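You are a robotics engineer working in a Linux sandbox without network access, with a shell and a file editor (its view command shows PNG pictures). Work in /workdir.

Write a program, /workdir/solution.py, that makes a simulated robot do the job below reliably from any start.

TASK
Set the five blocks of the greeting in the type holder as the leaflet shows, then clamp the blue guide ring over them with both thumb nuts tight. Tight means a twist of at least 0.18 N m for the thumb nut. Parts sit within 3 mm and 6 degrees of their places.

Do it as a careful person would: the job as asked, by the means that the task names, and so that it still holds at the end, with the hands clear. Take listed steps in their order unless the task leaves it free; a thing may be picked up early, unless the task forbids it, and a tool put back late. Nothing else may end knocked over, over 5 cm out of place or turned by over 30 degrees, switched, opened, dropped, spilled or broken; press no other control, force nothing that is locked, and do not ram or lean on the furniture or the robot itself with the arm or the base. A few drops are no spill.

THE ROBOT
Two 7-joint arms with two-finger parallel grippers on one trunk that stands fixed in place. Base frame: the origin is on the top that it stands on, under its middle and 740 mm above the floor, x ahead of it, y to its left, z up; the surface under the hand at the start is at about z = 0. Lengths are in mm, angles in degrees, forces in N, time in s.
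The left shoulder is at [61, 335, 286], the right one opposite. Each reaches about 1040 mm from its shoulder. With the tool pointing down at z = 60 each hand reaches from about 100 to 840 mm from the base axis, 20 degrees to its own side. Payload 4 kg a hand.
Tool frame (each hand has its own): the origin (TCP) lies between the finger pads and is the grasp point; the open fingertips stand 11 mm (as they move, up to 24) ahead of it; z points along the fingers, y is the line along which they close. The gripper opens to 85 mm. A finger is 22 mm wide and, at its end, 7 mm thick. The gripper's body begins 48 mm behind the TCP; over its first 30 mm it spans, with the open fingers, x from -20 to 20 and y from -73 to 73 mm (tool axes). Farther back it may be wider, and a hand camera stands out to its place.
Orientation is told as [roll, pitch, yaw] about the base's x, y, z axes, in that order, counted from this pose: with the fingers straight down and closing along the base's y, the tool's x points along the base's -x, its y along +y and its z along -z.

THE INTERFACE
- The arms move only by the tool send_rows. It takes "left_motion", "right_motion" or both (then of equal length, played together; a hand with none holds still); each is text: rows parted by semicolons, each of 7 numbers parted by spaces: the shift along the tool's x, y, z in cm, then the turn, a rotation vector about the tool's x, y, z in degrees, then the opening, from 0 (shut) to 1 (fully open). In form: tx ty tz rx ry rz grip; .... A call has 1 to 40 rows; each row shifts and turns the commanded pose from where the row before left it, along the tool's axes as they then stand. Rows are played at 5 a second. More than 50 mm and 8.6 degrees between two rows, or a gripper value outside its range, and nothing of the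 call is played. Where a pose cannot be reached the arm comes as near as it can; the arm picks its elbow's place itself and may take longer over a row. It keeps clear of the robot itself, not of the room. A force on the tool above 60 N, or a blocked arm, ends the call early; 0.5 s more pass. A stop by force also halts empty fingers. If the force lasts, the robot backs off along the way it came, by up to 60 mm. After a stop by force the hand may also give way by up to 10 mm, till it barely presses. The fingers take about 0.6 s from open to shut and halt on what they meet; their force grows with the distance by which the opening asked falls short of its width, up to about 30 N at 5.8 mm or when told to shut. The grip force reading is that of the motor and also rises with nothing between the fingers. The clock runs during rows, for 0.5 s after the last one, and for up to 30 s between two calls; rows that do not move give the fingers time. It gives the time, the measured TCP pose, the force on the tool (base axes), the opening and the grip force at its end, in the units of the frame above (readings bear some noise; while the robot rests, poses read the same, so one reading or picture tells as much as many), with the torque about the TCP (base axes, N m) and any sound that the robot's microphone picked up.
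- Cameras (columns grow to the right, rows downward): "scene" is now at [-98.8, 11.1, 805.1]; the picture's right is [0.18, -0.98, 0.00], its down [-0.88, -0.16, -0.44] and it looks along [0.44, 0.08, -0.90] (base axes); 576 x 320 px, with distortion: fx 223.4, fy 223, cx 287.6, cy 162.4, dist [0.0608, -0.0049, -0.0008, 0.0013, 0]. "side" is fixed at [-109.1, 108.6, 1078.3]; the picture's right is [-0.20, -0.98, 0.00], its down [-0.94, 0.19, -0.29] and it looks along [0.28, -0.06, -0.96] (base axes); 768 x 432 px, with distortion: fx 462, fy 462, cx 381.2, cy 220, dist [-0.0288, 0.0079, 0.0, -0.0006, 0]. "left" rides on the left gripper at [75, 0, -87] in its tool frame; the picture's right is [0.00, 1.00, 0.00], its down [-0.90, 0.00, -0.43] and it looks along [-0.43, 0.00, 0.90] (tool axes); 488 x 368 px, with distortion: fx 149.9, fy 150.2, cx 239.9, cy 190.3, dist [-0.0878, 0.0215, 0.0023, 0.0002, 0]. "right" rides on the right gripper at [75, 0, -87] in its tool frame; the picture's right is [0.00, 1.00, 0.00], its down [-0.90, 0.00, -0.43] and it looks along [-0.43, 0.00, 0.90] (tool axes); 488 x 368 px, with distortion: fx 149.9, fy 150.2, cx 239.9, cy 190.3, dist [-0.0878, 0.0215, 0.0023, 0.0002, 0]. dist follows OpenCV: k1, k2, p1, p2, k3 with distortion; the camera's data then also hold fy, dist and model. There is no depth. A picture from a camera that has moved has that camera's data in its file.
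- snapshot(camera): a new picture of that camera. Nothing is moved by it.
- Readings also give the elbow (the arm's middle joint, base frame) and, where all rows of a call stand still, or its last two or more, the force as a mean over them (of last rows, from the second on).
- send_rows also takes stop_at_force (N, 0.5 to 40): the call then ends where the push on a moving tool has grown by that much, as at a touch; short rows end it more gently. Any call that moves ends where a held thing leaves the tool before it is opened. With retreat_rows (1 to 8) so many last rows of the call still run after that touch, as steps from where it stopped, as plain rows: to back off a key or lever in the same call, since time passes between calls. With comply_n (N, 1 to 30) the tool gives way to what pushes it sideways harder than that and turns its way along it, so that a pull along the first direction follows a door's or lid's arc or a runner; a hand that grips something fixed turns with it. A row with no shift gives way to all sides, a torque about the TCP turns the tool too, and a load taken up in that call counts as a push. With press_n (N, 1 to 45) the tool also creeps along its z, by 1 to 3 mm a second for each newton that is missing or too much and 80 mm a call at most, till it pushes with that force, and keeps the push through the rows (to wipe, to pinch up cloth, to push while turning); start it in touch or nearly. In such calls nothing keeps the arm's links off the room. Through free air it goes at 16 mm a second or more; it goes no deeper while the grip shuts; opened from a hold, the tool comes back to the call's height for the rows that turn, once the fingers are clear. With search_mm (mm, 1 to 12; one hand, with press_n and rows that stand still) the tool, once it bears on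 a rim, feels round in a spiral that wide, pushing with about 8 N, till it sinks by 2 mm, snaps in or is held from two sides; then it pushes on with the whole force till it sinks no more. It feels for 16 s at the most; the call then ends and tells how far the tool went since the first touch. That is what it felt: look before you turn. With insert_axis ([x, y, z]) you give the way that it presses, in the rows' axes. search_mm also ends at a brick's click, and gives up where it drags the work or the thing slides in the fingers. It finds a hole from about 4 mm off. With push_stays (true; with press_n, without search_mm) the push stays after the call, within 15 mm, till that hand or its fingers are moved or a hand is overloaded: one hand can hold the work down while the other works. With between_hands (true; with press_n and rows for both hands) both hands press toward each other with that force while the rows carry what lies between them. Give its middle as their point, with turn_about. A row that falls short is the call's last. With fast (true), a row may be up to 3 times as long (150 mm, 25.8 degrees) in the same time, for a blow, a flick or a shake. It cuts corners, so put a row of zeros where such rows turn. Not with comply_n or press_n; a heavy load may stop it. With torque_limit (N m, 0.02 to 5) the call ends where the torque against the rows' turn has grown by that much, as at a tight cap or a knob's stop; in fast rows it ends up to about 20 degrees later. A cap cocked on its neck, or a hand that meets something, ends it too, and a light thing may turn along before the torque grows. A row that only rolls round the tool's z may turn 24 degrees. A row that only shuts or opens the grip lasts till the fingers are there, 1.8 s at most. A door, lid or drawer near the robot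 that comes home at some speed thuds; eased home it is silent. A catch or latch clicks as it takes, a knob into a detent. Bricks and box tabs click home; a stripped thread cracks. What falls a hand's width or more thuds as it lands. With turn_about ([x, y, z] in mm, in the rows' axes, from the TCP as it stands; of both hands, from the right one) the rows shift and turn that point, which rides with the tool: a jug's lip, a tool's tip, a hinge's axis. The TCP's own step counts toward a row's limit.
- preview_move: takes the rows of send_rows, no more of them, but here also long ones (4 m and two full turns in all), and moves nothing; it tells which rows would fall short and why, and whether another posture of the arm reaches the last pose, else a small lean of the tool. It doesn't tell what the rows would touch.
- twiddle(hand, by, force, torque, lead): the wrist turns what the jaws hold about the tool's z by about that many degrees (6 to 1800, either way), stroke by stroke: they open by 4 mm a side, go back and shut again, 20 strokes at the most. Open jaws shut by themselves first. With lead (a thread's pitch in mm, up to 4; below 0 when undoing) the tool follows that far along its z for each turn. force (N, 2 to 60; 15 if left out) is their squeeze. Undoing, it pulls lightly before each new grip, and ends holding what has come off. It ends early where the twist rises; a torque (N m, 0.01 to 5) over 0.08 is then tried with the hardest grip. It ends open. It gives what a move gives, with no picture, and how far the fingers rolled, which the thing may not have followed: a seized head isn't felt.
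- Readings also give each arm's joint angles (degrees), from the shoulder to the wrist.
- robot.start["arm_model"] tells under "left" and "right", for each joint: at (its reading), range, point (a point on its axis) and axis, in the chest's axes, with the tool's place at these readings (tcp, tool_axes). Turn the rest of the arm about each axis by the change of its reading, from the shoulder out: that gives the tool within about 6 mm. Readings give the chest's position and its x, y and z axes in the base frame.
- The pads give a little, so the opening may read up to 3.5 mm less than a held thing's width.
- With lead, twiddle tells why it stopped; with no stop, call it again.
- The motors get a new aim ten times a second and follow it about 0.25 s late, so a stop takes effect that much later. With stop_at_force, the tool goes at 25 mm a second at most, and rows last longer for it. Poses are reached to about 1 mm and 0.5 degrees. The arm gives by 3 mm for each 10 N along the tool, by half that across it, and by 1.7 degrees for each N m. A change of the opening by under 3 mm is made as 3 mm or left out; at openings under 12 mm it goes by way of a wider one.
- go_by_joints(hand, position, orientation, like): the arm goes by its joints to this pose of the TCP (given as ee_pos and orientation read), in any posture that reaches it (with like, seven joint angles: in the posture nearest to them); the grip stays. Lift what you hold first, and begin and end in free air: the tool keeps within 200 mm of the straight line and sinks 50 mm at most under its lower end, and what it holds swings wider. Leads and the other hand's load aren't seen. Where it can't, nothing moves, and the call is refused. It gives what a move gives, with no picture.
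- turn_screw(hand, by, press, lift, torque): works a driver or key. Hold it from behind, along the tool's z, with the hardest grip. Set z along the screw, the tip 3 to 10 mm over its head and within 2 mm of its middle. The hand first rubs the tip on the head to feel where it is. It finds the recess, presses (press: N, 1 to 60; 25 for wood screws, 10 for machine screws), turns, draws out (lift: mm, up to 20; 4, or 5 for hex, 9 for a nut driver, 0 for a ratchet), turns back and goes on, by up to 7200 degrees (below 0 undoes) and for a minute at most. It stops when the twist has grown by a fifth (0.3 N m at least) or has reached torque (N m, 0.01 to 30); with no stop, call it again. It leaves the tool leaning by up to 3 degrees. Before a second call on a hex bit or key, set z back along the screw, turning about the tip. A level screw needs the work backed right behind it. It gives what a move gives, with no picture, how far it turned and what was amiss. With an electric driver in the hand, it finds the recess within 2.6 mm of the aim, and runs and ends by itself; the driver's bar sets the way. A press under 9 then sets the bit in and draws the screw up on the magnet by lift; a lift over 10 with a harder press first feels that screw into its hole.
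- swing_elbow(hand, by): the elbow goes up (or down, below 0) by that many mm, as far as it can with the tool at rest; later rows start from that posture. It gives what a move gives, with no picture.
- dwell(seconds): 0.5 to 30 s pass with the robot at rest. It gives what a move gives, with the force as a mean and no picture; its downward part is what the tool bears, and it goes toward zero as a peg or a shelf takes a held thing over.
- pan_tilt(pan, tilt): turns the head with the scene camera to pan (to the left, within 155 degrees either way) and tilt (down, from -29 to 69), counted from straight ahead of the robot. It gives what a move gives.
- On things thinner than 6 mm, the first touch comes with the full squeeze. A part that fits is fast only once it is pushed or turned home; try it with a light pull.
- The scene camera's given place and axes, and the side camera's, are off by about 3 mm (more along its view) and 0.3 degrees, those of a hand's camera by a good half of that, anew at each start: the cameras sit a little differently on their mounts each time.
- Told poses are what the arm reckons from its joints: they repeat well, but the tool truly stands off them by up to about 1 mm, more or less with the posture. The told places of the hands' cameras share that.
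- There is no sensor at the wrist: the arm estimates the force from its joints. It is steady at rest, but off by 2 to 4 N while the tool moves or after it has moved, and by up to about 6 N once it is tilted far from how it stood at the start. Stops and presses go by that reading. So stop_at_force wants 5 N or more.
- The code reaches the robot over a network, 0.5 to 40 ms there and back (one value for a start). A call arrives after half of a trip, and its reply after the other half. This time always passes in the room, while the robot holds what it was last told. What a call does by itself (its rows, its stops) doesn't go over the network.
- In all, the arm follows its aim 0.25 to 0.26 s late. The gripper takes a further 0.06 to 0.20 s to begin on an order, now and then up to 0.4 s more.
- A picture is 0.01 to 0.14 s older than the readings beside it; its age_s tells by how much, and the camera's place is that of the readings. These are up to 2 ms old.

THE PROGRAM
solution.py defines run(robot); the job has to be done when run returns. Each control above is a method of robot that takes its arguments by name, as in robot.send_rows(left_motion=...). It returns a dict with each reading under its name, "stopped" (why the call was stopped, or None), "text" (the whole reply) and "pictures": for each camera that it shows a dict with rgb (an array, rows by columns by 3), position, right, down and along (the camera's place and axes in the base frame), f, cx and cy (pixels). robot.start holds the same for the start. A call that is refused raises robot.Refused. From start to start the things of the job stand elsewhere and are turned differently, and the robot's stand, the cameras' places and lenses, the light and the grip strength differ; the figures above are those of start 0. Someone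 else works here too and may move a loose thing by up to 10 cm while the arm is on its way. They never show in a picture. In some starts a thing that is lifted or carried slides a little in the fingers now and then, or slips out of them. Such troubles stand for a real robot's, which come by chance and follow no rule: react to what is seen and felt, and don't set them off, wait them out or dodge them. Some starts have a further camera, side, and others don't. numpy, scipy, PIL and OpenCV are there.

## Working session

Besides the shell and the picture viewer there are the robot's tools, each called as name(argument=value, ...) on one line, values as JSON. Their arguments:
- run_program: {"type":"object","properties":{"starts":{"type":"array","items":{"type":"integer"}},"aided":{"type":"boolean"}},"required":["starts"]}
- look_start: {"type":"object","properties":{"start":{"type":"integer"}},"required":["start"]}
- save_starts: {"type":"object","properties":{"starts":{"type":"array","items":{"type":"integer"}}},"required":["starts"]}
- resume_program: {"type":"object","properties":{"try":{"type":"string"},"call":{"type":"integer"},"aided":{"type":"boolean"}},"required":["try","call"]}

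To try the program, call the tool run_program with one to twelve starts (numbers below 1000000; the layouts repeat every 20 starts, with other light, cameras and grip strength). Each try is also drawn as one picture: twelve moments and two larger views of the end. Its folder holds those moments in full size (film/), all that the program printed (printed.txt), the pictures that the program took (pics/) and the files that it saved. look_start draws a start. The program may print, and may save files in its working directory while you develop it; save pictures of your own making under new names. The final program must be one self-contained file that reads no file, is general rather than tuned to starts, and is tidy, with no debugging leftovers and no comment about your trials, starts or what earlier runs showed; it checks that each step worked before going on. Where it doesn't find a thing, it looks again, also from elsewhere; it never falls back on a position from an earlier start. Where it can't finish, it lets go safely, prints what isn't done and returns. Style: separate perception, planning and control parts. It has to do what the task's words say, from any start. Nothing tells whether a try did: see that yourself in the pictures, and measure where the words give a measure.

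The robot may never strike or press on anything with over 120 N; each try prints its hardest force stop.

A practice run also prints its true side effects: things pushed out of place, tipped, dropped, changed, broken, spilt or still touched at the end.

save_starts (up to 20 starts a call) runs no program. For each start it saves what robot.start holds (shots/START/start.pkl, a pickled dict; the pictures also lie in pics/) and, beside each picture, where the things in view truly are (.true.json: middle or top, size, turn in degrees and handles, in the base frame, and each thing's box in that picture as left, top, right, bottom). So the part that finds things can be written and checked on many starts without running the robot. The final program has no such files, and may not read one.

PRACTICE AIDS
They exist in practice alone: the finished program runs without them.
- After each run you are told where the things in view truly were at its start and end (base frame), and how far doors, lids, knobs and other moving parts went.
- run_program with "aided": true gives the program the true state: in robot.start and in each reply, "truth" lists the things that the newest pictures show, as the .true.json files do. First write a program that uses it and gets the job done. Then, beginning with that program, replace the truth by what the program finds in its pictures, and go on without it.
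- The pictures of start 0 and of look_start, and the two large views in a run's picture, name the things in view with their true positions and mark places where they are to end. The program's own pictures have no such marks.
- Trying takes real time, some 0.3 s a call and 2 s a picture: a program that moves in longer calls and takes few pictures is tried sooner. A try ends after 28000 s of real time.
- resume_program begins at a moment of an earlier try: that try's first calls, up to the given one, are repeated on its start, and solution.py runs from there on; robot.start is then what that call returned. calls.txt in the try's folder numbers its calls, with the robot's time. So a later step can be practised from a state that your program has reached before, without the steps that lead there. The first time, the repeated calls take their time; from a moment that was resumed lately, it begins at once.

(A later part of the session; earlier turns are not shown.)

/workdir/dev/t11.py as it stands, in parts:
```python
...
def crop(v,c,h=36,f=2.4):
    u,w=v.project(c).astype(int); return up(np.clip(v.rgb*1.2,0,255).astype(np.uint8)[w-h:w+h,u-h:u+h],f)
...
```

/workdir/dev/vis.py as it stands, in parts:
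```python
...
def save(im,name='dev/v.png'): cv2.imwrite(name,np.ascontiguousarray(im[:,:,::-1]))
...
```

```bash
cd /workdir; sed -n 78,142p src/e_world.py; cat src/o_skills.py
```

```text
    """Whether the picture shows bare table in the place of a small thing."""
    if np.linalg.norm(thing.pose.p - view.camera.p) > (400 if view.tool else 1400):
        return False
    spread = 5.0 if thing.kind != "unknown" and view.tool else 14.0
    points = thing.pose.p + np.array([(x, y, 0) for x in (-1, -0.5, 0, 0.5, 1) for y in (-1, -0.5, 0, 0.5, 1)]) * spread
    return view.mask_at("table", points).min() > 0.5


def colour_share(views, colour, points):
    """The share of the points in sight at which the pictures show a colour; 1 with none in sight."""
    shown = np.concatenate([view.mask_at(colour, points)[view.sees(points)] for view in views])
    return shown.mean() if shown.size else 1.0


def has_left(views, thing):
    """Whether the pictures show neither a part's upper face nor another part over it."""
    return colour_share(views, "print", thing.pose(upper_face(thing.kind))) < 0.85


def sits_at(views, kind, pose):
    """Whether the pictures show a block or the ring in just this pose, or a nut on the stud there."""
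    if kind == "nut":
        points = pose([8.0 * heading(angle) + UP * (NUT_HEIGHT / 2 + 1) for angle in range(0, 360, 20)])
        return colour_share(views, "warm", points) > 0.7
    if kind == "ring":
        found = fit_ring(views, pose, RING_FREEDOM)
        return found is not None and np.linalg.norm(pose.step_to(found) / [1, 1, 1, 1.3, 1.3, 1.3]) < SEAT_TOLERANCE
    marks = [find_mark(view, kind, pose, 4.0) for view in views if view.sees(pose(upper_face(kind))).all()]
    note("sits", kind, [(round(likeness, 2), shift[:2].round(1).tolist()) for likeness, shift in marks])  #dbg
    return bool(marks) and all(likeness > 0.65 and np.linalg.norm(shift) < SEAT_TOLERANCE for likeness, shift in marks)


def find_displaced(views, kind, seat):
    """The pose of a block or the ring that has moved a little from its seat, or None."""
    if kind == "ring":
        return fit_ring(views, seat, RING_FREEDOM)
    marks = [find_mark(view, kind, seat, 8.0) for view in views if view.sees(seat(upper_face(kind))).all()]
    shifts = np.array([shift for likeness, shift in marks if likeness > 0.65])
    note("displaced", kind, [(round(likeness, 2), shift[:2].round(1).tolist()) for likeness, shift in marks])  #dbg
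    return seat @ Pose(shifts.mean(0)) if len(shifts) > max(1, len(marks) / 2) and np.ptp(shifts, axis=0).max() < 2.5 else None


class World:
    """The things on the table, kept up to date by every picture that it is shown."""

    def __init__(self, leaflet):
        self.leaflet = leaflet
        self.things = []
        self.shunned = []       # tool poses in which taking a thing has not worked
        self.table = np.zeros(table_map(20.0).shape[:2], bool)

    def all(self, kind, placed=False):
        return [t for t in self.things if t.kind == kind and t.placed == placed]

    def one(self, kind, placed=False):
        return next(iter(self.all(kind, placed)), None)

    @property
    def holder(self):
        return self.one("holder")

    @property
    def to_do(self):
        return list((Counter(PARTS) - Counter(t.kind for t in self.things if t.placed and not t.loose)).elements())

# ======================================================================================
# Control: taking things and setting them down
# ======================================================================================

RING_IN_HAND = np.array([3.0, 3.0, 3.0, 3.0, 3.0, 3.0])


def lift_clear(arm):
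    rise = hover(arm, arm.aim, arm.opening).p - arm.aim.p
    if rise[2] > 0.5:
        slow = arm.aim.shifted(rise * min(10.0 / rise[2], 1.0))
        arm.follow(arm.steps(arm.aim, slow, 4.0) + arm.steps(slow, arm.aim.shifted(rise), 12.0))


def measure_load(arm, view, limit):
    """Where a picture shows the held thing in the hand; None unless that is within a limit of where it should be."""
    kind, expected = arm.load.kind, view.tool @ arm.load.hold
    if kind == "ring":
        pose = fit_ring([view.blinded(0)], expected, RING_IN_HAND)
    else:
        likeness, shift = find_mark(view, kind, expected, 8.0)
        note("likeness", round(likeness, 2))  #dbg
        pose = expected @ Pose(shift) if likeness > 0.5 else None
    note("in hand", kind, pose and arm.load.hold.step_to(view.tool.inverse() @ pose).round(2))  #dbg
    return view.tool.inverse() @ pose if pose and slide(expected, pose) < limit else None


def check_hold(arm, view, ring_limit=2.2):
    """Gives the load's pose in the hand. A picture tells all of that for the ring, but little for a
    block or a nut: when they have slid, they have to be set down and taken anew."""
    hold = measure_load(arm, view, ring_limit if arm.load.kind == "ring" else 1.2)
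    if hold is None:
        raise Setback(f"the {arm.load.kind} has slid in the fingers")
    return hold


def check_grip(arm):
    if arm.opening < arm.load.grasp.width - 3.0:
        raise Setback(f"the {arm.load.kind} has left the fingers")


def take(arm, thing, grasp):
    """From above a thing, go down and grip it."""
    tool = thing.pose @ grasp.tool
    way = way_out(tool)
    arm.through(hover(arm, tool, grasp.opening))
    if arm.lower(arm.aim.p[2] - tool.p[2], 12.0 * thing.astray, way=way) and arm.pose.p[2] > tool.p[2] + 1.5:
        raise Setback(f"the fingers met something over the {thing.kind}")
    if abs(arm.pose.p[2] - tool.p[2]) > 0.6:
        arm.through(arm.aim.shifted(way * 4), arm.aim.shifted(way * 0.7 * (tool.p[2] - arm.pose.p[2])))
    arm.grip(0.0)
    note("grip", thing.kind, arm.opening, tool.step_to(arm.pose).round(1))  #dbg
    if not -2.5 < arm.opening - grasp.width < 1.2:
        arm.grip(grasp.opening)
        raise Setback(f"the grip on the {thing.kind} is not as wide as it should be")
    hold = grasp.tool.inverse()
    hold.p[::2] = arm.pose.inverse()(thing.pose.p)[::2]
    arm.load = Load(thing.kind, grasp, hold, thing.astray)


def release(arm):
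    """Open the fingers and go up. Gives the pose in which the thing was let go."""
    pose = arm.pose @ arm.load.hold
    arm.grip(arm.load.grasp.release)
    arm.load = None
    lift_clear(arm)
    return pose


def set_down(cell, arm, planned=()):
    """Put the held thing on the table, in the first pose, planned or near by, that can be reached and is seen to be free."""
    load, world = arm.load, cell.world
    near = planned[0].p if planned else arm.pose.p
    for target in itertools.islice(itertools.chain(planned, drop_off(arm.side, load.kind, load.grasp, near, world)), 24):
        tool = target @ load.hold.inverse()

        def has_room():
            return is_free(world, load.kind, target, solids(world), 4.0) and can_set_down(arm.side, target, load.grasp, solids(world))

        if has_room() and cell.travel(arm, [hover(arm, tool, arm.opening)]) and cell.look(arm) and has_room():
            arm.lower(arm.aim.p[2] - tool.p[2] + 3.0, 14.0)
            note("set down", load.kind, (arm.pose.p[2] - tool.p[2]).round(1))  #dbg
            pose = release(arm)
            world.things.append(Thing(load.kind, pose if load.astray else level_at(pose, target.p[2]), astray=load.astray))
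            return
    raise Setback(f"no place to set the {load.kind} down")


def slide_holder(cell, arm, move):
    take(arm, move.thing, move.grasp)
    arm.through(move.target @ move.grasp.tool, step=4.0, angle=1.5)
    lag = arm.aim.step_to(arm.pose)
    arm.through(arm.aim.nudged(lag * [1, 1, 0, 0, 0, 1]))
    cell.world.move_holder(level_at(release(arm), 0.0), None)


def push_holder(cell, arm, begin, end, target):
    arm.grip(0.0)
    if not cell.travel(arm, [hover(arm, begin, 0.0)]) or arm.lower(arm.aim.p[2] - begin.p[2], 15.0):
        raise Setback("no way to the holder's side")
    cell.world.move_holder(target, None)
    arm.through(end, end.nudged(0.3 * end.step_to(begin)), step=4.0)
    lift_clear(arm)


# ======================================================================================
# Control: putting things into their seats
# ======================================================================================

PUSH = 1.3                  # how far the hand is sent past a wall, to bring a block against it
PECKS = [radius * heading(angle) for radius, angles in ((0.0, [0]), (0.6, (0, 180, 90, 270)), (1.2, range(45, 405, 45)), (1.8, range(0, 360, 40)))
         for angle in angles]


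def bring_to_holder(cell, arm, seat):
    """Carry the load over its seat, and measure it and the holder in one picture. The seat is in the holder's frame."""
    world, load = cell.world, arm.load
    for _ in range(4):
        before = world.holder.pose
        tool = before @ seat @ load.hold.inverse()
        ahead = tool.R[:, 0] * [-1, -1, 0]
        if not cell.travel(arm, (hover(arm, tool, arm.opening).shifted(ahead * by) for by in (35.0, 15.0, 0.0))):
            raise Setback("no way to the holder")
        view = cell.look(arm)
        check_grip(arm)
        hold, load.hold = load.hold, check_hold(arm, view, 15.0)
        if slide(hold, load.hold) > 2.2:
            load.grasp = replace(load.grasp, tool=load.hold.inverse())
            continue
        if world.holder.view is not view:
            cell.inspect(world.holder.pose.p, arm.side)
        if world.holder.view is None:
            break
        if apart(before.p, world.holder.pose.p) < 8 and abs(wrap(before.yaw - world.holder.pose.yaw)) < 5:
            if can_seat(arm.side, load.kind, world.holder.pose @ seat, load.grasp, round_holder(world)):
                return
            break
    raise Setback("the holder is not where it can be filled")


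def line_up(arm, tool, tolerance):
    """Bring the hand exactly to a pose just above the holder, and see that its load has stayed put."""
    arm.settle(tool, tolerance)
    view = arm.snapshot()
    log_view(view)  #dbg
    check_hold(arm, view)


class Slot:
    """Tool poses that put the held block at a shift from its slot, with its foot at a height."""

    def __init__(self, arm, holder):
        self.arm, self.hold = arm, arm.load.hold
        self.origin = holder @ Pose((*SLOTS[arm.load.kind], BLOCK_HEIGHT / 2))

    def block(self, x, y, height):
        return self.origin @ Pose((x, y, height))

    def __call__(self, x, y, height):
        return self.block(x, y, height) @ self.hold.inverse()

    @property
    def place(self):
        """The held block's shift, and the height of its foot."""
        return self.origin.inverse()((self.arm.pose @ self.hold).p)

    def shift(self, x, y, z=0.0):
        return self.arm.aim.shifted(self.origin.R @ [x, y, z])

    def lower_to(self, height, slow=8.0, step=1.5):
        self.arm.lower(self.place[2] - height, slow, step=step)
        note("height", self.place.round(1))  #dbg
        return self.place[2]


def seat_outer_block(arm, slot, alone):
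    """A block of the top or bottom row goes in with room to spare, and is then pushed into its corner.
    The second of a row comes ever nearer to its neighbour, till it gets past the pocket's rim."""
    out_x, out_y = np.sign(SLOTS[arm.load.kind])
    x, y = out_x * (-2.0 if alone else 1.5), -2.0 * out_y
    arm.through(slot(x, y, SAFE_HEIGHT))
    line_up(arm, slot(x, y, POCKET_FLOOR + BLOCK_HEIGHT + 3), 0.8)
    if not alone:
        if slot.lower_to(PLATE_TOP + 5, 0.0) > PLATE_TOP + 8:
            raise Setback("a block caught on its neighbour")
        for nearer in (0.2, -0.35, -0.9, -1.45):
            arm.settle(slot(out_x * nearer, y, PLATE_TOP + 2.5), 0.3)
            if slot.lower_to(PLATE_TOP - 4, step=0.7) < PLATE_TOP - 2.5:
                break
        else:
            raise Setback("a block finds no room beside its neighbour")
    if slot.lower_to(POCKET_FLOOR - 2.5, 6.0) > POCKET_FLOOR + 3.5:
        raise Setback("a block caught on the pocket's rim")
    push = POCKET_PLAY + PUSH
    arm.through(slot.shift(0, 0, 1.0), slot.shift((out_x * push - x) * alone, out_y * push - y, 1.0), step=1.0)
    note("pushed", slot.place.round(1), arm.reply[arm.side + "_wrist_force"])  #dbg
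    release(arm)


def seat_last_block(cell, arm, slot):
    """The middle row fills the gap: it is worked in edge first, and let go when it is in the pocket."""
    tops, spare = POCKET_FLOOR + BLOCK_HEIGHT, 3.0
    sign = wedge_sides(arm.side, slot.block(0, 0, POCKET_FLOOR), arm.load.grasp, round_holder(cell.world))[0]

    def tilted(y, height, share=1.0):
        return wedged(slot.block(0, sign * y, height), sign, share) @ slot.hold.inverse()

    arm.through(slot(0, 0, SAFE_HEIGHT), tilted(POCKET_PLAY - spare, tops + 12), angle=4.0)
    line_up(arm, tilted(POCKET_PLAY - spare, tops + 3), 0.6)
    start = arm.pose.p[2]
    felt = arm.lower(8.5)
    depth = start - arm.pose.p[2] - 3
    note("wedge", felt, round(depth, 1))  #dbg
    if depth < 0.5:
        raise Setback("the last block finds no gap")
    offset = tilted(POCKET_PLAY - spare, tops - depth).step_to(arm.aim)
    height = tops - depth + (0.8 if felt else 3.0)
    arm.through(*(tilted(y, height).nudged(offset) for y in (POCKET_PLAY - spare, POCKET_PLAY + 1.0)), step=1.0)
    arm.follow([tilted(POCKET_PLAY + 1.0, height, share).nudged(offset) for share in np.linspace(0.9, 0, 10)])
    note("upright", slot.place.round(1), arm.reply[arm.side + "_wrist_force"])  #dbg
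    if slot.lower_to(tops - 7) > tops - 5:
        raise Setback("the last block caught on its neighbours")
    above = slot.shift(0, -sign * (POCKET_PLAY + 1.0), PLATE_TOP + 1.5 - slot.place[2])
    for x in (0.0, 0.6, -0.6, 1.2, -1.2, 0.3, -0.3, 1.8, -1.8):
        start = above.shifted(slot.origin.R[:, 0] * x)
        arm.through(start.shifted(UP * 4), start, step=3.0)
        if slot.lower_to(PLATE_TOP - 2.2) < PLATE_TOP - 1.3:
            release(arm)
            return
    raise Setback("the last block caught on the pocket's rim")


def feel_top(arm, point):
    """Press with shut fingers on a face that should be at this point. Gives how much higher it is."""
    yaw = arm.aim.yaw_and_lean()[0]
    arm.grip(0.0)
    start = max(point[2] + 13, SAFE_HEIGHT - 12)
    arm.through(Pose.tool((*point[:2], start + finger_reach(0.0)), yaw))
    arm.lower(start - point[2] + 2.5, 15.0, 8.0)
    excess = arm.pose.p[2] - finger_reach(0.0) - point[2]
    note("pressed", round(excess, 1))  #dbg
    lift_clear(arm)
    return excess


def ring_height(arm):
    """How high a picture shows the held ring's underside at the higher of its two holes."""
    check_grip(arm)
    view = arm.snapshot()
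    log_view(view)  #dbg
    holes = (view.tool @ check_hold(arm, view, 8.0))([(x, 0, -RING_THICK) for x in (STUD_X, -STUD_X)])
    note("holes", holes[:, 2].round(1), arm.reply[arm.side + "_wrist_force"])  #dbg
    return holes[:, 2].max()


def dip_ring(arm, target):
    """Bring the ring's holes a little way onto the studs. Tells whether both went on.
    A ring that misses turns in the fingers before the touch is felt, so a picture has to tell."""
    tool = target @ arm.load.hold.inverse()
    arm.through(hover(arm, tool, arm.opening))
    line_up(arm, tool.shifted(UP * (STUD_TOP - COLLAR_TOP + 2.5)), 0.35)
    arm.lower(6.5)
    return ring_height(arm) < STUD_TOP - 2.0


def seat_ring(arm, target):
    gripped = arm.load.hold
    for shift in PECKS[:13]:
        if dip_ring(arm, target @ Pose(shift)):
            arm.lower(STUD_TOP - COLLAR_TOP - 2.0, 20.0)
            if ring_height(arm) < COLLAR_TOP + 2.5:
                release(arm)
                return
        lift_clear(arm)
        arm.load.hold = check_hold(arm, arm.snapshot(), 8.0)
        if slide(gripped, arm.load.hold) > 8.0:
            break
    raise Setback("the ring does not go onto the studs")


# ======================================================================================
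# Control: the nuts
# ======================================================================================

NUT_OPENING = 2 * NUT_RADIUS + 13
NUT_GRIP = UP * (finger_reach(2 * NUT_RADIUS) - 2.5)        # from the middle of a nut to the TCP that turns it
MOST_STROKES = 19
SNUG_TWIST, TIGHT_TWIST, UNDOING_TWIST = 0.15, 0.21, 1.0    # N m
TEST_TWISTS = (0.3, 0.25, 0.25, 0.22, 0.22, 0.22)           # the fingers may slip before the higher ones are reached


def start_nut(arm, target):
    """Come down over a stud at one small shift after another, till the nut goes on. Gives the pose in which it will be tight."""
    tool, above = target @ arm.load.hold.inverse(), STUD_TOP - COLLAR_TOP - RING_THICK + 2.5
    arm.through(hover(arm, tool, arm.opening))
    line_up(arm, tool.shifted(UP * above), 0.35)
    centre = arm.aim
    for count, shift in enumerate(PECKS):
        if count:
            start = centre.shifted(shift)
            arm.through(arm.aim.shifted(UP * (centre.p[2] + 3 - arm.aim.p[2])), start.shifted(UP * 3), start, step=4.0)
        arm.lower(above, above)
        note("peck", shift[:2].round(1), tool.step_to(arm.pose).round(1))  #dbg
        if centre.p[2] - arm.pose.p[2] > 7.0:
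            hold, arm.load = arm.load.hold, None
            return level_at(arm.pose @ hold, target.p[2])
    raise Setback("the nut does not go onto its stud")


def reach_round(cell, arm, nut):
    """Bring the open fingers down round a nut that is on its stud."""
    tool = upright(arm.side, nut.p + NUT_GRIP, 0.0)
    arm.grip(NUT_OPENING)
    if not cell.travel(arm, [hover(arm, tool, NUT_OPENING)]):
        raise Setback("no way to the nut")
    if arm.lower(arm.aim.p[2] - tool.p[2], 20.0) and arm.pose.p[2] > tool.p[2] + 2.0:
        raise Setback("the fingers met something over the nut")


def stroke(arm, nut, by, torque):
    """Turn a nut with the wrist in the middle of its range: open fingers go back first. Gives the twist that stopped that, or zero."""
    if arm.opening > NUT_OPENING - 6:
        arm.wind(nut.p + NUT_GRIP, by / 2)
    twist = arm.twiddle(by, torque)
    if arm.opening < 2 * NUT_RADIUS - 2.5:
        raise Setback("the nut has left the fingers")
    if arm.stopped and not twist and by > 0:
        raise Setback(arm.stopped)
    return twist


def turn_tight(arm, nut):
    """Turn a nut down, and try it till the twist has twice shown that it is tight. Tells whether it has shown that at all."""
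    try:
        snug = any(stroke(arm, nut, STROKE, SNUG_TWIST) for _ in range(MOST_STROKES))
        proofs = (torque for torque in TEST_TWISTS if snug and stroke(arm, nut, STROKE / 2, torque) >= TIGHT_TWIST)
        return bool(list(itertools.islice(proofs, 2)))
    finally:
        arm.grip(NUT_OPENING)
        lift_clear(arm)


def unscrew(arm, nut):
    """Take the nut between the fingers off its stud."""
    try:
        for _ in range(MOST_STROKES):
            stroke(arm, nut, -STROKE, UNDOING_TWIST)
            if "come off" in arm.stopped:
                grasp = seating_grasps("nut", None)[0]
                arm.load = Load("nut", grasp, grasp.tool.inverse(), True)
                return
        raise GiveUp("a nut goes neither right down nor off again")
    finally:
        arm.grip(0.0 if arm.load else NUT_OPENING)
```

```bash
cd /workdir; python3 - <<'E'
from PIL import Image
import numpy as np
d='runs/039_start44/pics/'
names=['171','181','184','189','194','199','202','213','216']
ims=[Image.open(d+n+'_left.png').convert('RGB').crop((120,60,360,300)).resize((480,480),Image.LANCZOS) for n in names]
W=Image.new('RGB',(1440,1440))
for i,im in enumerate(ims): W.paste(im,((i%3)*480,(i//3)*480))
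W.save('/tmp/s44.png')
E
```

```text
(no output)
```

View /tmp/s44.png

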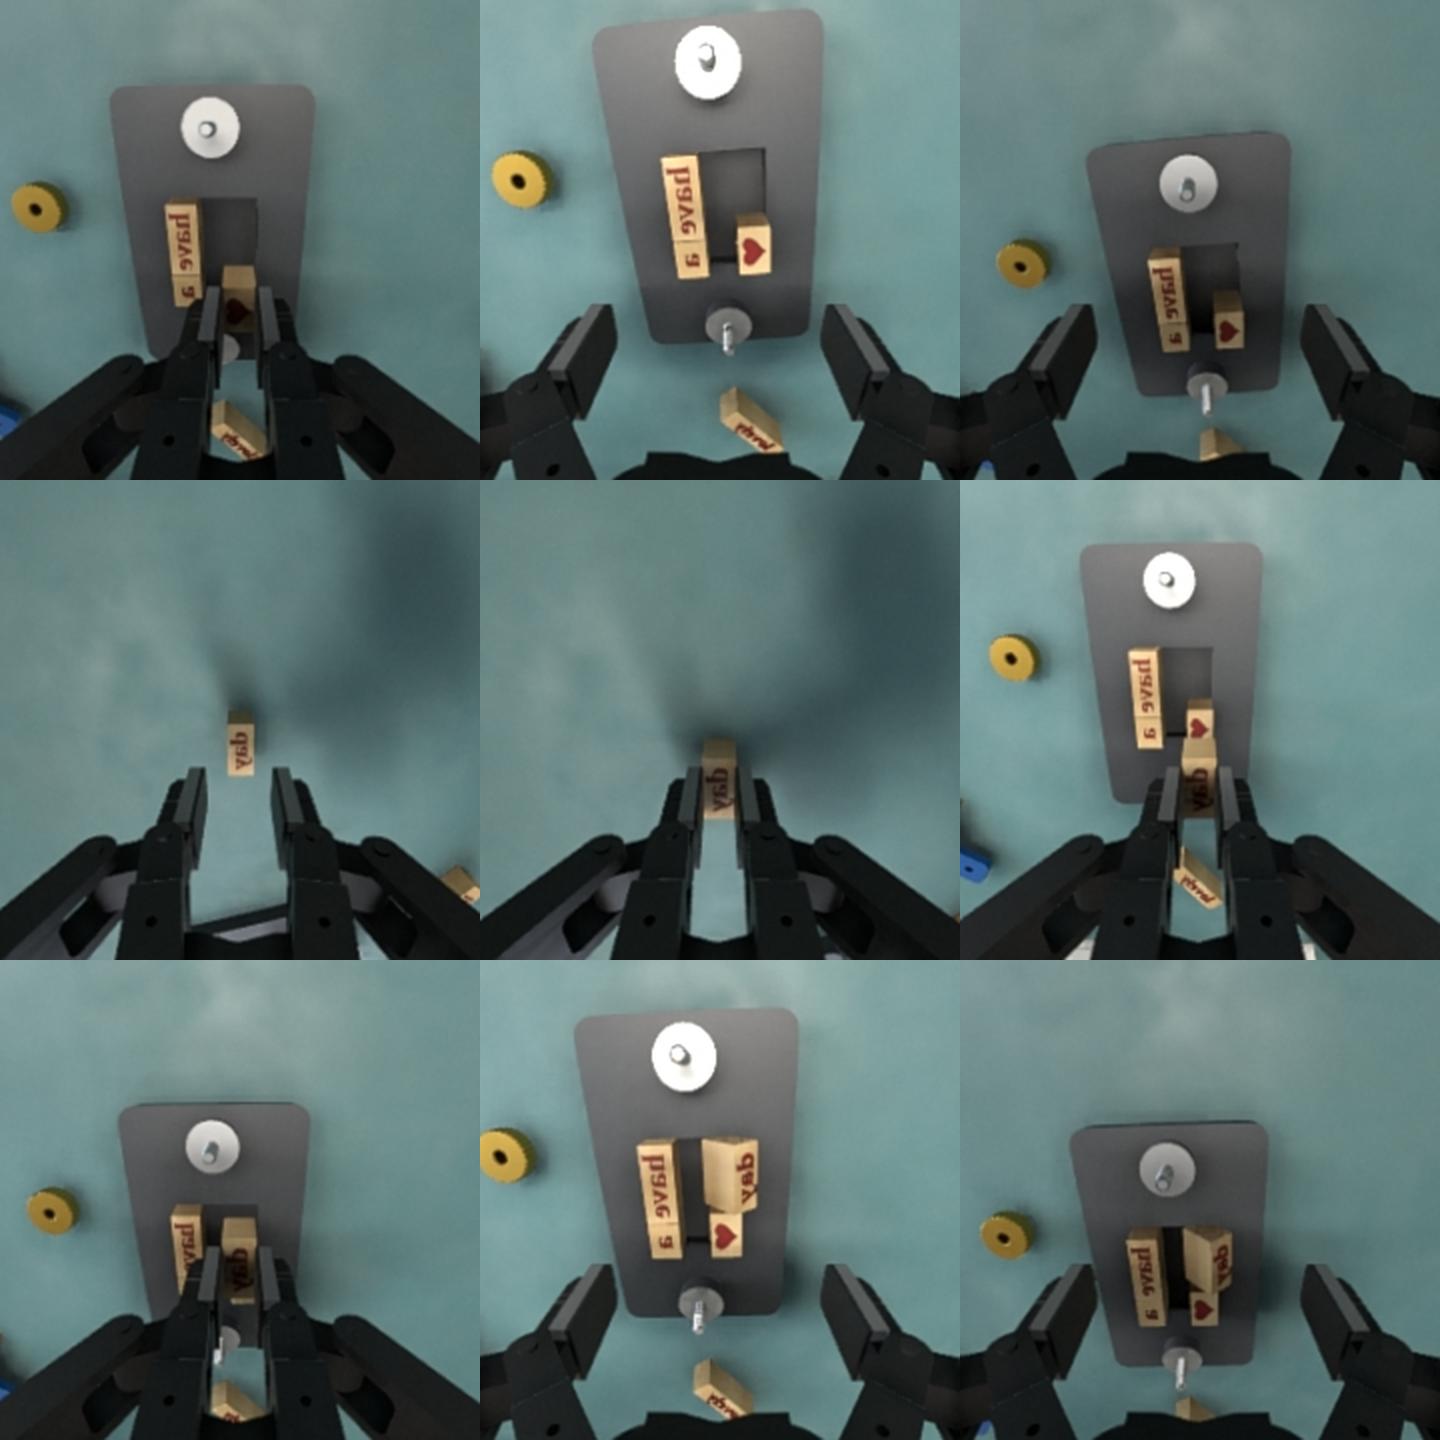

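```bash
cd /workdir; cat dev/fin.py dev/t45.py; cat src/f_plan.py
```

```text
# views from the pictures that a final build left
import sys,glob,json; sys.path.insert(0,'dev')
from sol import *
import sol
from PIL import Image
def pic(d,n,side):
    j=json.load(open(f'{d}/pics/{n:03d}_{side}.json')); j['rgb']=np.array(Image.open(f'{d}/pics/{n:03d}_{side}.png').convert('RGB')); return j
CAM=Pose(CAMERA_AT,np.array([[0,1,0],[-0.9,0,-0.43],[-0.43,0,0.9]]).T/np.array([1,np.hypot(.9,.43),np.hypot(.9,.43)]))
def view(d,n,side,mount=None,opening=85.0):
    v=View(pic(d,n,side),opening=opening); v.tool=v.told@CAM.inverse()
    return v if mount is None else v.remount(mount)
import sys; sys.path.insert(0,'dev')
from fin import *
d='runs/038_start56'
vs=[view(d,n,'left') for n in (14,18,23)]
mount,fit=fit_mount(vs,holder_shape,Pose.level((243,444,0),173))
for fixed in (False,True):
    w=World(Pose()); pose=Pose.level((283,485,0),153.2)
    w.things=[Thing('holder',pose,vs[0])]+[Thing(k,pose@SEATS[k],placed=True) for k in SEATS]
    views=[view(d,n,'left',mount) for n in (279,282)]
    for v in views: w.observe_holder(v)
    if not fixed: w.remeasure_holder=lambda views:None
    w.check_placed(views); print('fixed',fixed,'to do',w.to_do)
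# ======================================================================================
# Planning: where a hand can be
# ======================================================================================

UPPER_ARM, FOREARM = 420.8, 314.3
WRIST_LIMIT = 152.0         # of the wrist's turn; beyond it the arm has to swing its elbow out
LEAST_SLANT = 9.0           # of the upper arm; where it stands upright, the shoulder may turn over
HANDY_RADIUS = 460.0        # from an arm's foot, where it has the most freedom
TURNING_RADIUS = 490.0      # from there on the hand can lean far to both sides
SAFE_HEIGHT = 54.0          # everything on the table is lower than this
ARM_GAP = 45.0              # between a parked hand and the arm that works


def room_solids(leaflet):
    """The leaflet, the wall behind it, the room that chairs may take up at the table, and the parts of the robot that stand still."""
    half, top = LEAFLET_WIDTH / 2 + 8, LEAFLET_HEIGHT * np.array([0, LEAFLET_LEAN, 1])
    slope = Pose(top / 2, turn((-np.degrees(np.arctan(LEAFLET_LEAN)), 0, 0)))
    return ROBOT_SOLIDS + [
        Solid(leaflet @ slope @ Pose((0, 35, 0)), (half, 35, np.linalg.norm(top) / 2), margin=7.0),
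        Solid(leaflet @ Pose((0, (top[1] + LEAFLET_DEPTH) / 2, top[2] / 2)), (half, (LEAFLET_DEPTH - top[1]) / 2, top[2] / 2), margin=10.0),
        Solid(leaflet @ Pose((0, LEAFLET_DEPTH + 1000, 0)), (3000, 1000, 3000), margin=15.0),
        Solid(leaflet @ Pose((0, -TABLE_FRONT - 1010, 0)), (3000, 1000, 300))]


def solids(world, but=(), margin=2.5):
    return [TABLE] + room_solids(world.leaflet) + [s for t in world.things if t not in but for s in thing_solids(t, margin)]


@lru_cache(maxsize=None)
def hand_balls(opening):
    """Balls (x, y, z, radius) in the tool's frame that fill the hand."""
    half, tip = opening / 2, finger_reach(opening)
    finger = [(x, half + 3.5, tip - back, 3.5) for x in (-7.5, 0, 7.5) for back in (3.5, 11, 19, 27, 35)]
    finger += [(x, half + out, tip - back, 3.5) for x in (-7, 0, 7) for out, back in ((9, 9), (9, 16), (10.5, 23), (13, 30))]
    for x in (-7, 7):
        finger += [(x, half + 18, tip - 48, 12), (x, 35 + 0.3 * opening, -52, 13), (x, 45 + 0.18 * opening, -72 - 0.15 * opening, 14)]
    finger += [(0, 15, -68, 22), (60, 25, -152, 30)]
    body = [(0, 0, z, 44) for z in (-110, -150, -190, -230, -270, -310)] + [(82, 0, -100, 21), (52, 0, -113, 14)]
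    return np.array(finger + [(x, -y, z, r) for x, y, z, r in finger] + body, float)


def outline_points(kind):
    """Points on the outside of a thing, in its own frame."""
    if kind == "ring":
        rim = [RING_OUTER * heading(a) for a in range(0, 360, 20)]
        tabs = [(s * x, y, 0) for s in (1, -1) for x in (52, 63, TAB_END) for y in (-TAB_WIDTH / 2, 0, TAB_WIDTH / 2)]
        return np.array(rim + tabs) - UP * RING_THICK
    if kind == "holder":
        return Edges.rectangle(*PLATE, 7.0, BRIGHT, 0.0, 8.0).points
    return np.vstack([corners(kind) * [x, 1, 1] for x in (1.0, 0.5, 0.0)])


class Posture:
    """How an arm stands with its elbow up, for each of some tool poses."""

    def __init__(self, side, poses):
        self.axes = np.array([pose.R for pose in poses])
        self.wrists = np.array([pose.p for pose in poses]) - WRIST_TO_TCP * self.axes[..., 2]
        shoulder = np.r_[ARM_AXIS[side], SHOULDER_Z]
        way = self.wrists - shoulder
        self.stretch, self.radius = np.linalg.norm(way, axis=1), np.hypot(way[:, 0], way[:, 1]) + 1e-9
        self.outward = way * SIDEWAYS / self.radius[:, None]
        spread = np.arccos(np.clip((UPPER_ARM ** 2 + self.stretch ** 2 - FOREARM ** 2) / (2 * UPPER_ARM * self.stretch), -1, 1))
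        slant = np.arctan2(self.radius, way[:, 2]) - spread
        self.elbows = shoulder + UPPER_ARM * (self.outward * np.sin(slant)[:, None] + np.outer(np.cos(slant), UP))
        self.slant = np.degrees(slant)

    @cached_property
    def wrist_angles(self):
        """The last three joints, as the right arm counts them: the forearm's roll, the wrist's bend and the wrist's turn."""
        def angle(a, b, axis):
            return np.degrees(np.arctan2((np.cross(a, b) * axis).sum(1), (a * b).sum(1)))

        forearm, along = (self.wrists - self.elbows) / FOREARM, self.axes[..., 2]
        hinge = np.cross(forearm, along)
        bend = np.degrees(np.arccos(np.clip((forearm * along).sum(1), -1, 1)))
        return angle(np.cross(UP, self.outward), hinge, -forearm), bend, angle(hinge, -self.axes[..., 1], -along)

    def is_possible(self, spare=0.0, least_slant=LEAST_SLANT):
        roll, bend, _ = self.wrist_angles
        return bool(np.all((self.stretch > 246 + spare) & (self.stretch < 724 - spare) & (self.radius > 150) & (self.slant > least_slant)
                           & (bend > 8) & (bend < 112) & (np.abs(roll) < 110)))


def arm_solids(side, tool, elbow):
    wrist = tool((0, 0, -WRIST_TO_TCP))
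    return [Solid.rod((*ARM_AXIS[side], SHOULDER_Z), elbow, 60), Solid.rod(elbow, wrist, 55), Solid.rod(wrist, tool((0, 0, 25)), 85)]


def clearances(side, poses, opening, obstacles, load=None):
    """For each pose and solid, the room between the solid and the hand, the forearm and the points of a load."""
    balls = hand_balls(round(opening))
    if load is not None:
        balls = np.vstack([balls, np.c_[load, np.ones(len(load))]])
    arm = Posture(side, poses)
    points = np.concatenate([[pose(balls[:, :3]) for pose in poses], np.stack([arm.elbows, (arm.elbows + arm.wrists) / 2], 1)], 1)
    radii = np.r_[balls[:, 3], 58.0, 45.0]
    return np.array([(solid.distance(points) - radii).min(1) for solid in obstacles]).T


def polar(side, pose):
    """A tool pose as the wrist's radius and azimuth about the arm's foot, the tool's height, the wrist's turn and the lean.
    The turn is about the last joint's angle: zero with the camera on the side away from the foot."""
    yaw, lean = pose.yaw_and_lean()
    way = (pose.p - WRIST_TO_TCP * pose.R[:, 2])[:2] - ARM_AXIS[side]
    return np.array([np.hypot(*way), bearing(way), pose.p[2], wrap(yaw + 180.0 - bearing(way)), lean[0], lean[1]])


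def from_polar(side, radius, azimuth, z, wrist, *lean):
    pose = Pose.tool((*ARM_AXIS[side], z), wrist + azimuth - 180.0, (*lean, 0.0))
    return pose.shifted(radius * heading(azimuth) + WRIST_TO_TCP * pose.R[:, 2] * SIDEWAYS)


def upright(side, point, wrist):
    """The tool pointing straight down at a point, with the wrist turned so."""
    return Pose.tool(point, wrist + bearing(point[:2] - ARM_AXIS[side]) - 180.0)


def strain(side, pose):
    """How awkward a pose is for the arm; infinite if it is out of reach."""
    arm = Posture(side, [pose])
    wrist, stretch = abs(arm.wrist_angles[2][0]), arm.stretch[0]
    if wrist > WRIST_LIMIT or not arm.is_possible(4.0) or abs(polar(side, pose)[3] - arm.wrist_angles[2][0]) > 90:
        return np.inf
    return (wrist / WRIST_LIMIT) ** 4 + 0.2 * wrist / WRIST_LIMIT + max(0.0, 280 - stretch, stretch - 680) / 60


def way_out(tool):
    """The steepest way up on which the fingers keep their distance from a thing between them, for 1 mm of height."""
    way = UP - tool.R[2, 1] * tool.R[:, 1]
    return way / way[2]


def can_lower(side, pose, opening, obstacles, height=45.0):
    """Whether the hand can come straight down into this pose."""
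    poses = [pose.shifted(way_out(pose) * height * share) for share in (0.0, 0.2, 0.5, 1.0)]
    return all(Posture(side, part).is_possible() and clearances(side, part, opening, obstacles).min() > 0 for part in (poses[:1], poses[1:]))


def lowest_point(pose, opening, load=None):
    balls = hand_balls(round(opening))
    lowest = (pose(balls[:, :3])[:, 2] - balls[:, 3]).min()
    return lowest if load is None else min(lowest, pose(load)[:, 2].min())


def raised(pose, opening, height, load=None, way=UP):
    """The pose, moved up or down till the lowest point of the hand and its load is at this height."""
    return pose.shifted(way * (height - lowest_point(pose, opening, load)))


# ======================================================================================
# Planning: ways from pose to pose
# ======================================================================================

def leg_size(a, b):
    """The number of rows that a leg between two polar places takes at full speed."""
    d = b - a
    tilt = np.hypot(d[4], d[5])
    length = np.linalg.norm([d[0], d[2], np.radians(d[1]) * max(a[0], b[0])]) + np.radians(tilt) * WRIST_TO_TCP
    return max(length / 44.0, (abs(d[1] + d[3]) + tilt) / 8.0, abs(d[1]) / 6.0, abs(d[3]) / 9.0)


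def eased(size):
    """Shares of a leg, one for each row, that begin and end slowly."""
    count = int(np.ceil(size)) + 3
    speeds = np.minimum(np.minimum(np.arange(1, count + 1), np.arange(count, 0, -1)) / 3.0, 1.0)
    return np.cumsum(speeds) / speeds.sum()


def routes(side, start, wrist, goal, opening, obstacles, load=None):
    """Lists of poses that lead from start to goal clear of the obstacles, the shortest first."""
    a, b = polar(side, start), polar(side, goal)
    a[3] = wrist
    at_ends = clearances(side, [start, goal], opening, obstacles, load)
    if at_ends[1].min() < -2.0:
        return
    needed = np.minimum(at_ends.min(0) - 1.0, 7.0)
    least_slant = min(LEAST_SLANT, *Posture(side, [start, goal]).slant) - 1.0
    tried = []
    for lift in (0.0, 25.0, 60.0, 130.0, 250.0):
        level = min(a[2], b[2]) + lift
        first, last = (np.r_[end[:2], max(end[2], level), end[3:]] for end in (a, b))
        tried.append((lift, [a, first, last, b]))
        for radius in (a[0], b[0], 290.0, 380.0, 480.0, 600.0):
            tried.append((lift, [a, first, np.r_[radius, first[1:]], np.r_[radius, last[1:]], last, b]))
            for shares in ((0, 0), (0.5, 0.5), (1, 1), (0, 1), (1, 0)):
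                via = np.r_[radius, first[1:3] + (last - first)[1:3] * shares]
                tried.append((lift, [a, first, np.r_[via, a[3:]], np.r_[via, b[3:]], last, b]))
    legs = [(lift, [(p, q) for p, q in zip(stops, stops[1:]) if np.abs(q - p).max() > 0.01]) for lift, stops in tried]
    seen = set()
    for _, way in sorted(legs, key=lambda w: w[0] / 8 + sum(leg_size(*leg) + 2 for leg in w[1])):
        key = np.round(way).tobytes()
        if key in seen:
            continue
        seen.add(key)
        probes = [from_polar(side, *(p + s * (q - p))) for p, q in way for s in np.linspace(0, 1, int(3 * leg_size(p, q)) + 3)[1:]]
        if not probes:
            yield [goal]
        elif Posture(side, probes).is_possible(-6.0, least_slant) and np.all(clearances(side, probes, opening, obstacles, load) > needed):
            yield [from_polar(side, *(p + s * (q - p))) for p, q in way for s in eased(leg_size(p, q) * (1.0 if load is None else 1.5))]


def high_pose(side, azimuth, wrist):
    return from_polar(side, 385.0, azimuth, 470.0, wrist, 0.0, 0.0)


def parking_poses(side, start, wrist, world, obstacles, claimed=()):
    """Poses high up, the farthest from the head's view of the work first; at last also such with little room.
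    They keep away from the solids that the other arm has claimed."""
    sight = np.linspace(0.4, 1.0, 4)[:, None] * world.leaflet((0, -200, 0))

    def cost(azimuth):
        return 0.5 * abs(azimuth - polar(side, start)[1]) - min(620.0, *(apart(high_pose(side, azimuth, 0.0).p, point) for point in sight))

    for room, azimuth in itertools.product((45.0, 15.0), sorted(np.arange(-100.0, 101.0, 8.0), key=cost)):
        poses = (high_pose(side, azimuth, turned) for turned in sorted(np.arange(-120.0, 121.0, 30.0), key=lambda turned: abs(turned - wrist)))
        needed = [room] * len(obstacles) + [ARM_GAP + 5.0] * len(claimed)
        yield from itertools.islice((pose for pose in poses if np.all(clearances(side, [pose], FULL_OPENING, [*obstacles, *claimed]) > needed)), 1)


def viewpoints(side, start, wrist, point, world, wanted=None, aside=30.0):
    """Poses from which the hand's camera has a close view of a point, the handiest first. `wanted` is the
    wrist's turn, and `aside` how far the camera is to stand off the plumb line through the point."""
    azimuth = bearing(point[:2] - ARM_AXIS[side])
    options = []
    for turned, off, lean, lift in itertools.product(np.arange(-135.0, 136.0, 22.5), (85.0, 65.0, 40.0, 5.0, -35.0), (0, 15, -15, 30, -30), (0, 40, 90)):
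        pose = Pose.tool(point * SIDEWAYS, turned + azimuth - 180.0, lean * heading(azimuth + 90))
        pose = raised(pose @ Pose((off - CAMERA_AT[0], 0, -SAFE_HEIGHT)), FULL_OPENING, SAFE_HEIGHT + lift)
        slant = abs(off - aside) / 40 + abs(lean) / 12 + lift / 25
        fancy = abs(turned - wrist) / 120 if wanted is None else abs(turned - wanted) / 12
        options.append((slant + fancy + apart(pose.p, start.p) / 400 + (abs(turned) / WRIST_LIMIT) ** 4, pose))
    obstacles = solids(world)
    for _, pose in sorted(options, key=lambda o: o[0]):
        sight = np.linspace(pose(CAMERA_AT), point, 12)[:8]
        if strain(side, pose) < np.inf and clearances(side, [pose], FULL_OPENING, obstacles).min() > 6 \
                and all(solid.distance(sight).min() > 35 for solid in ROBOT_SOLIDS):
            yield pose
```

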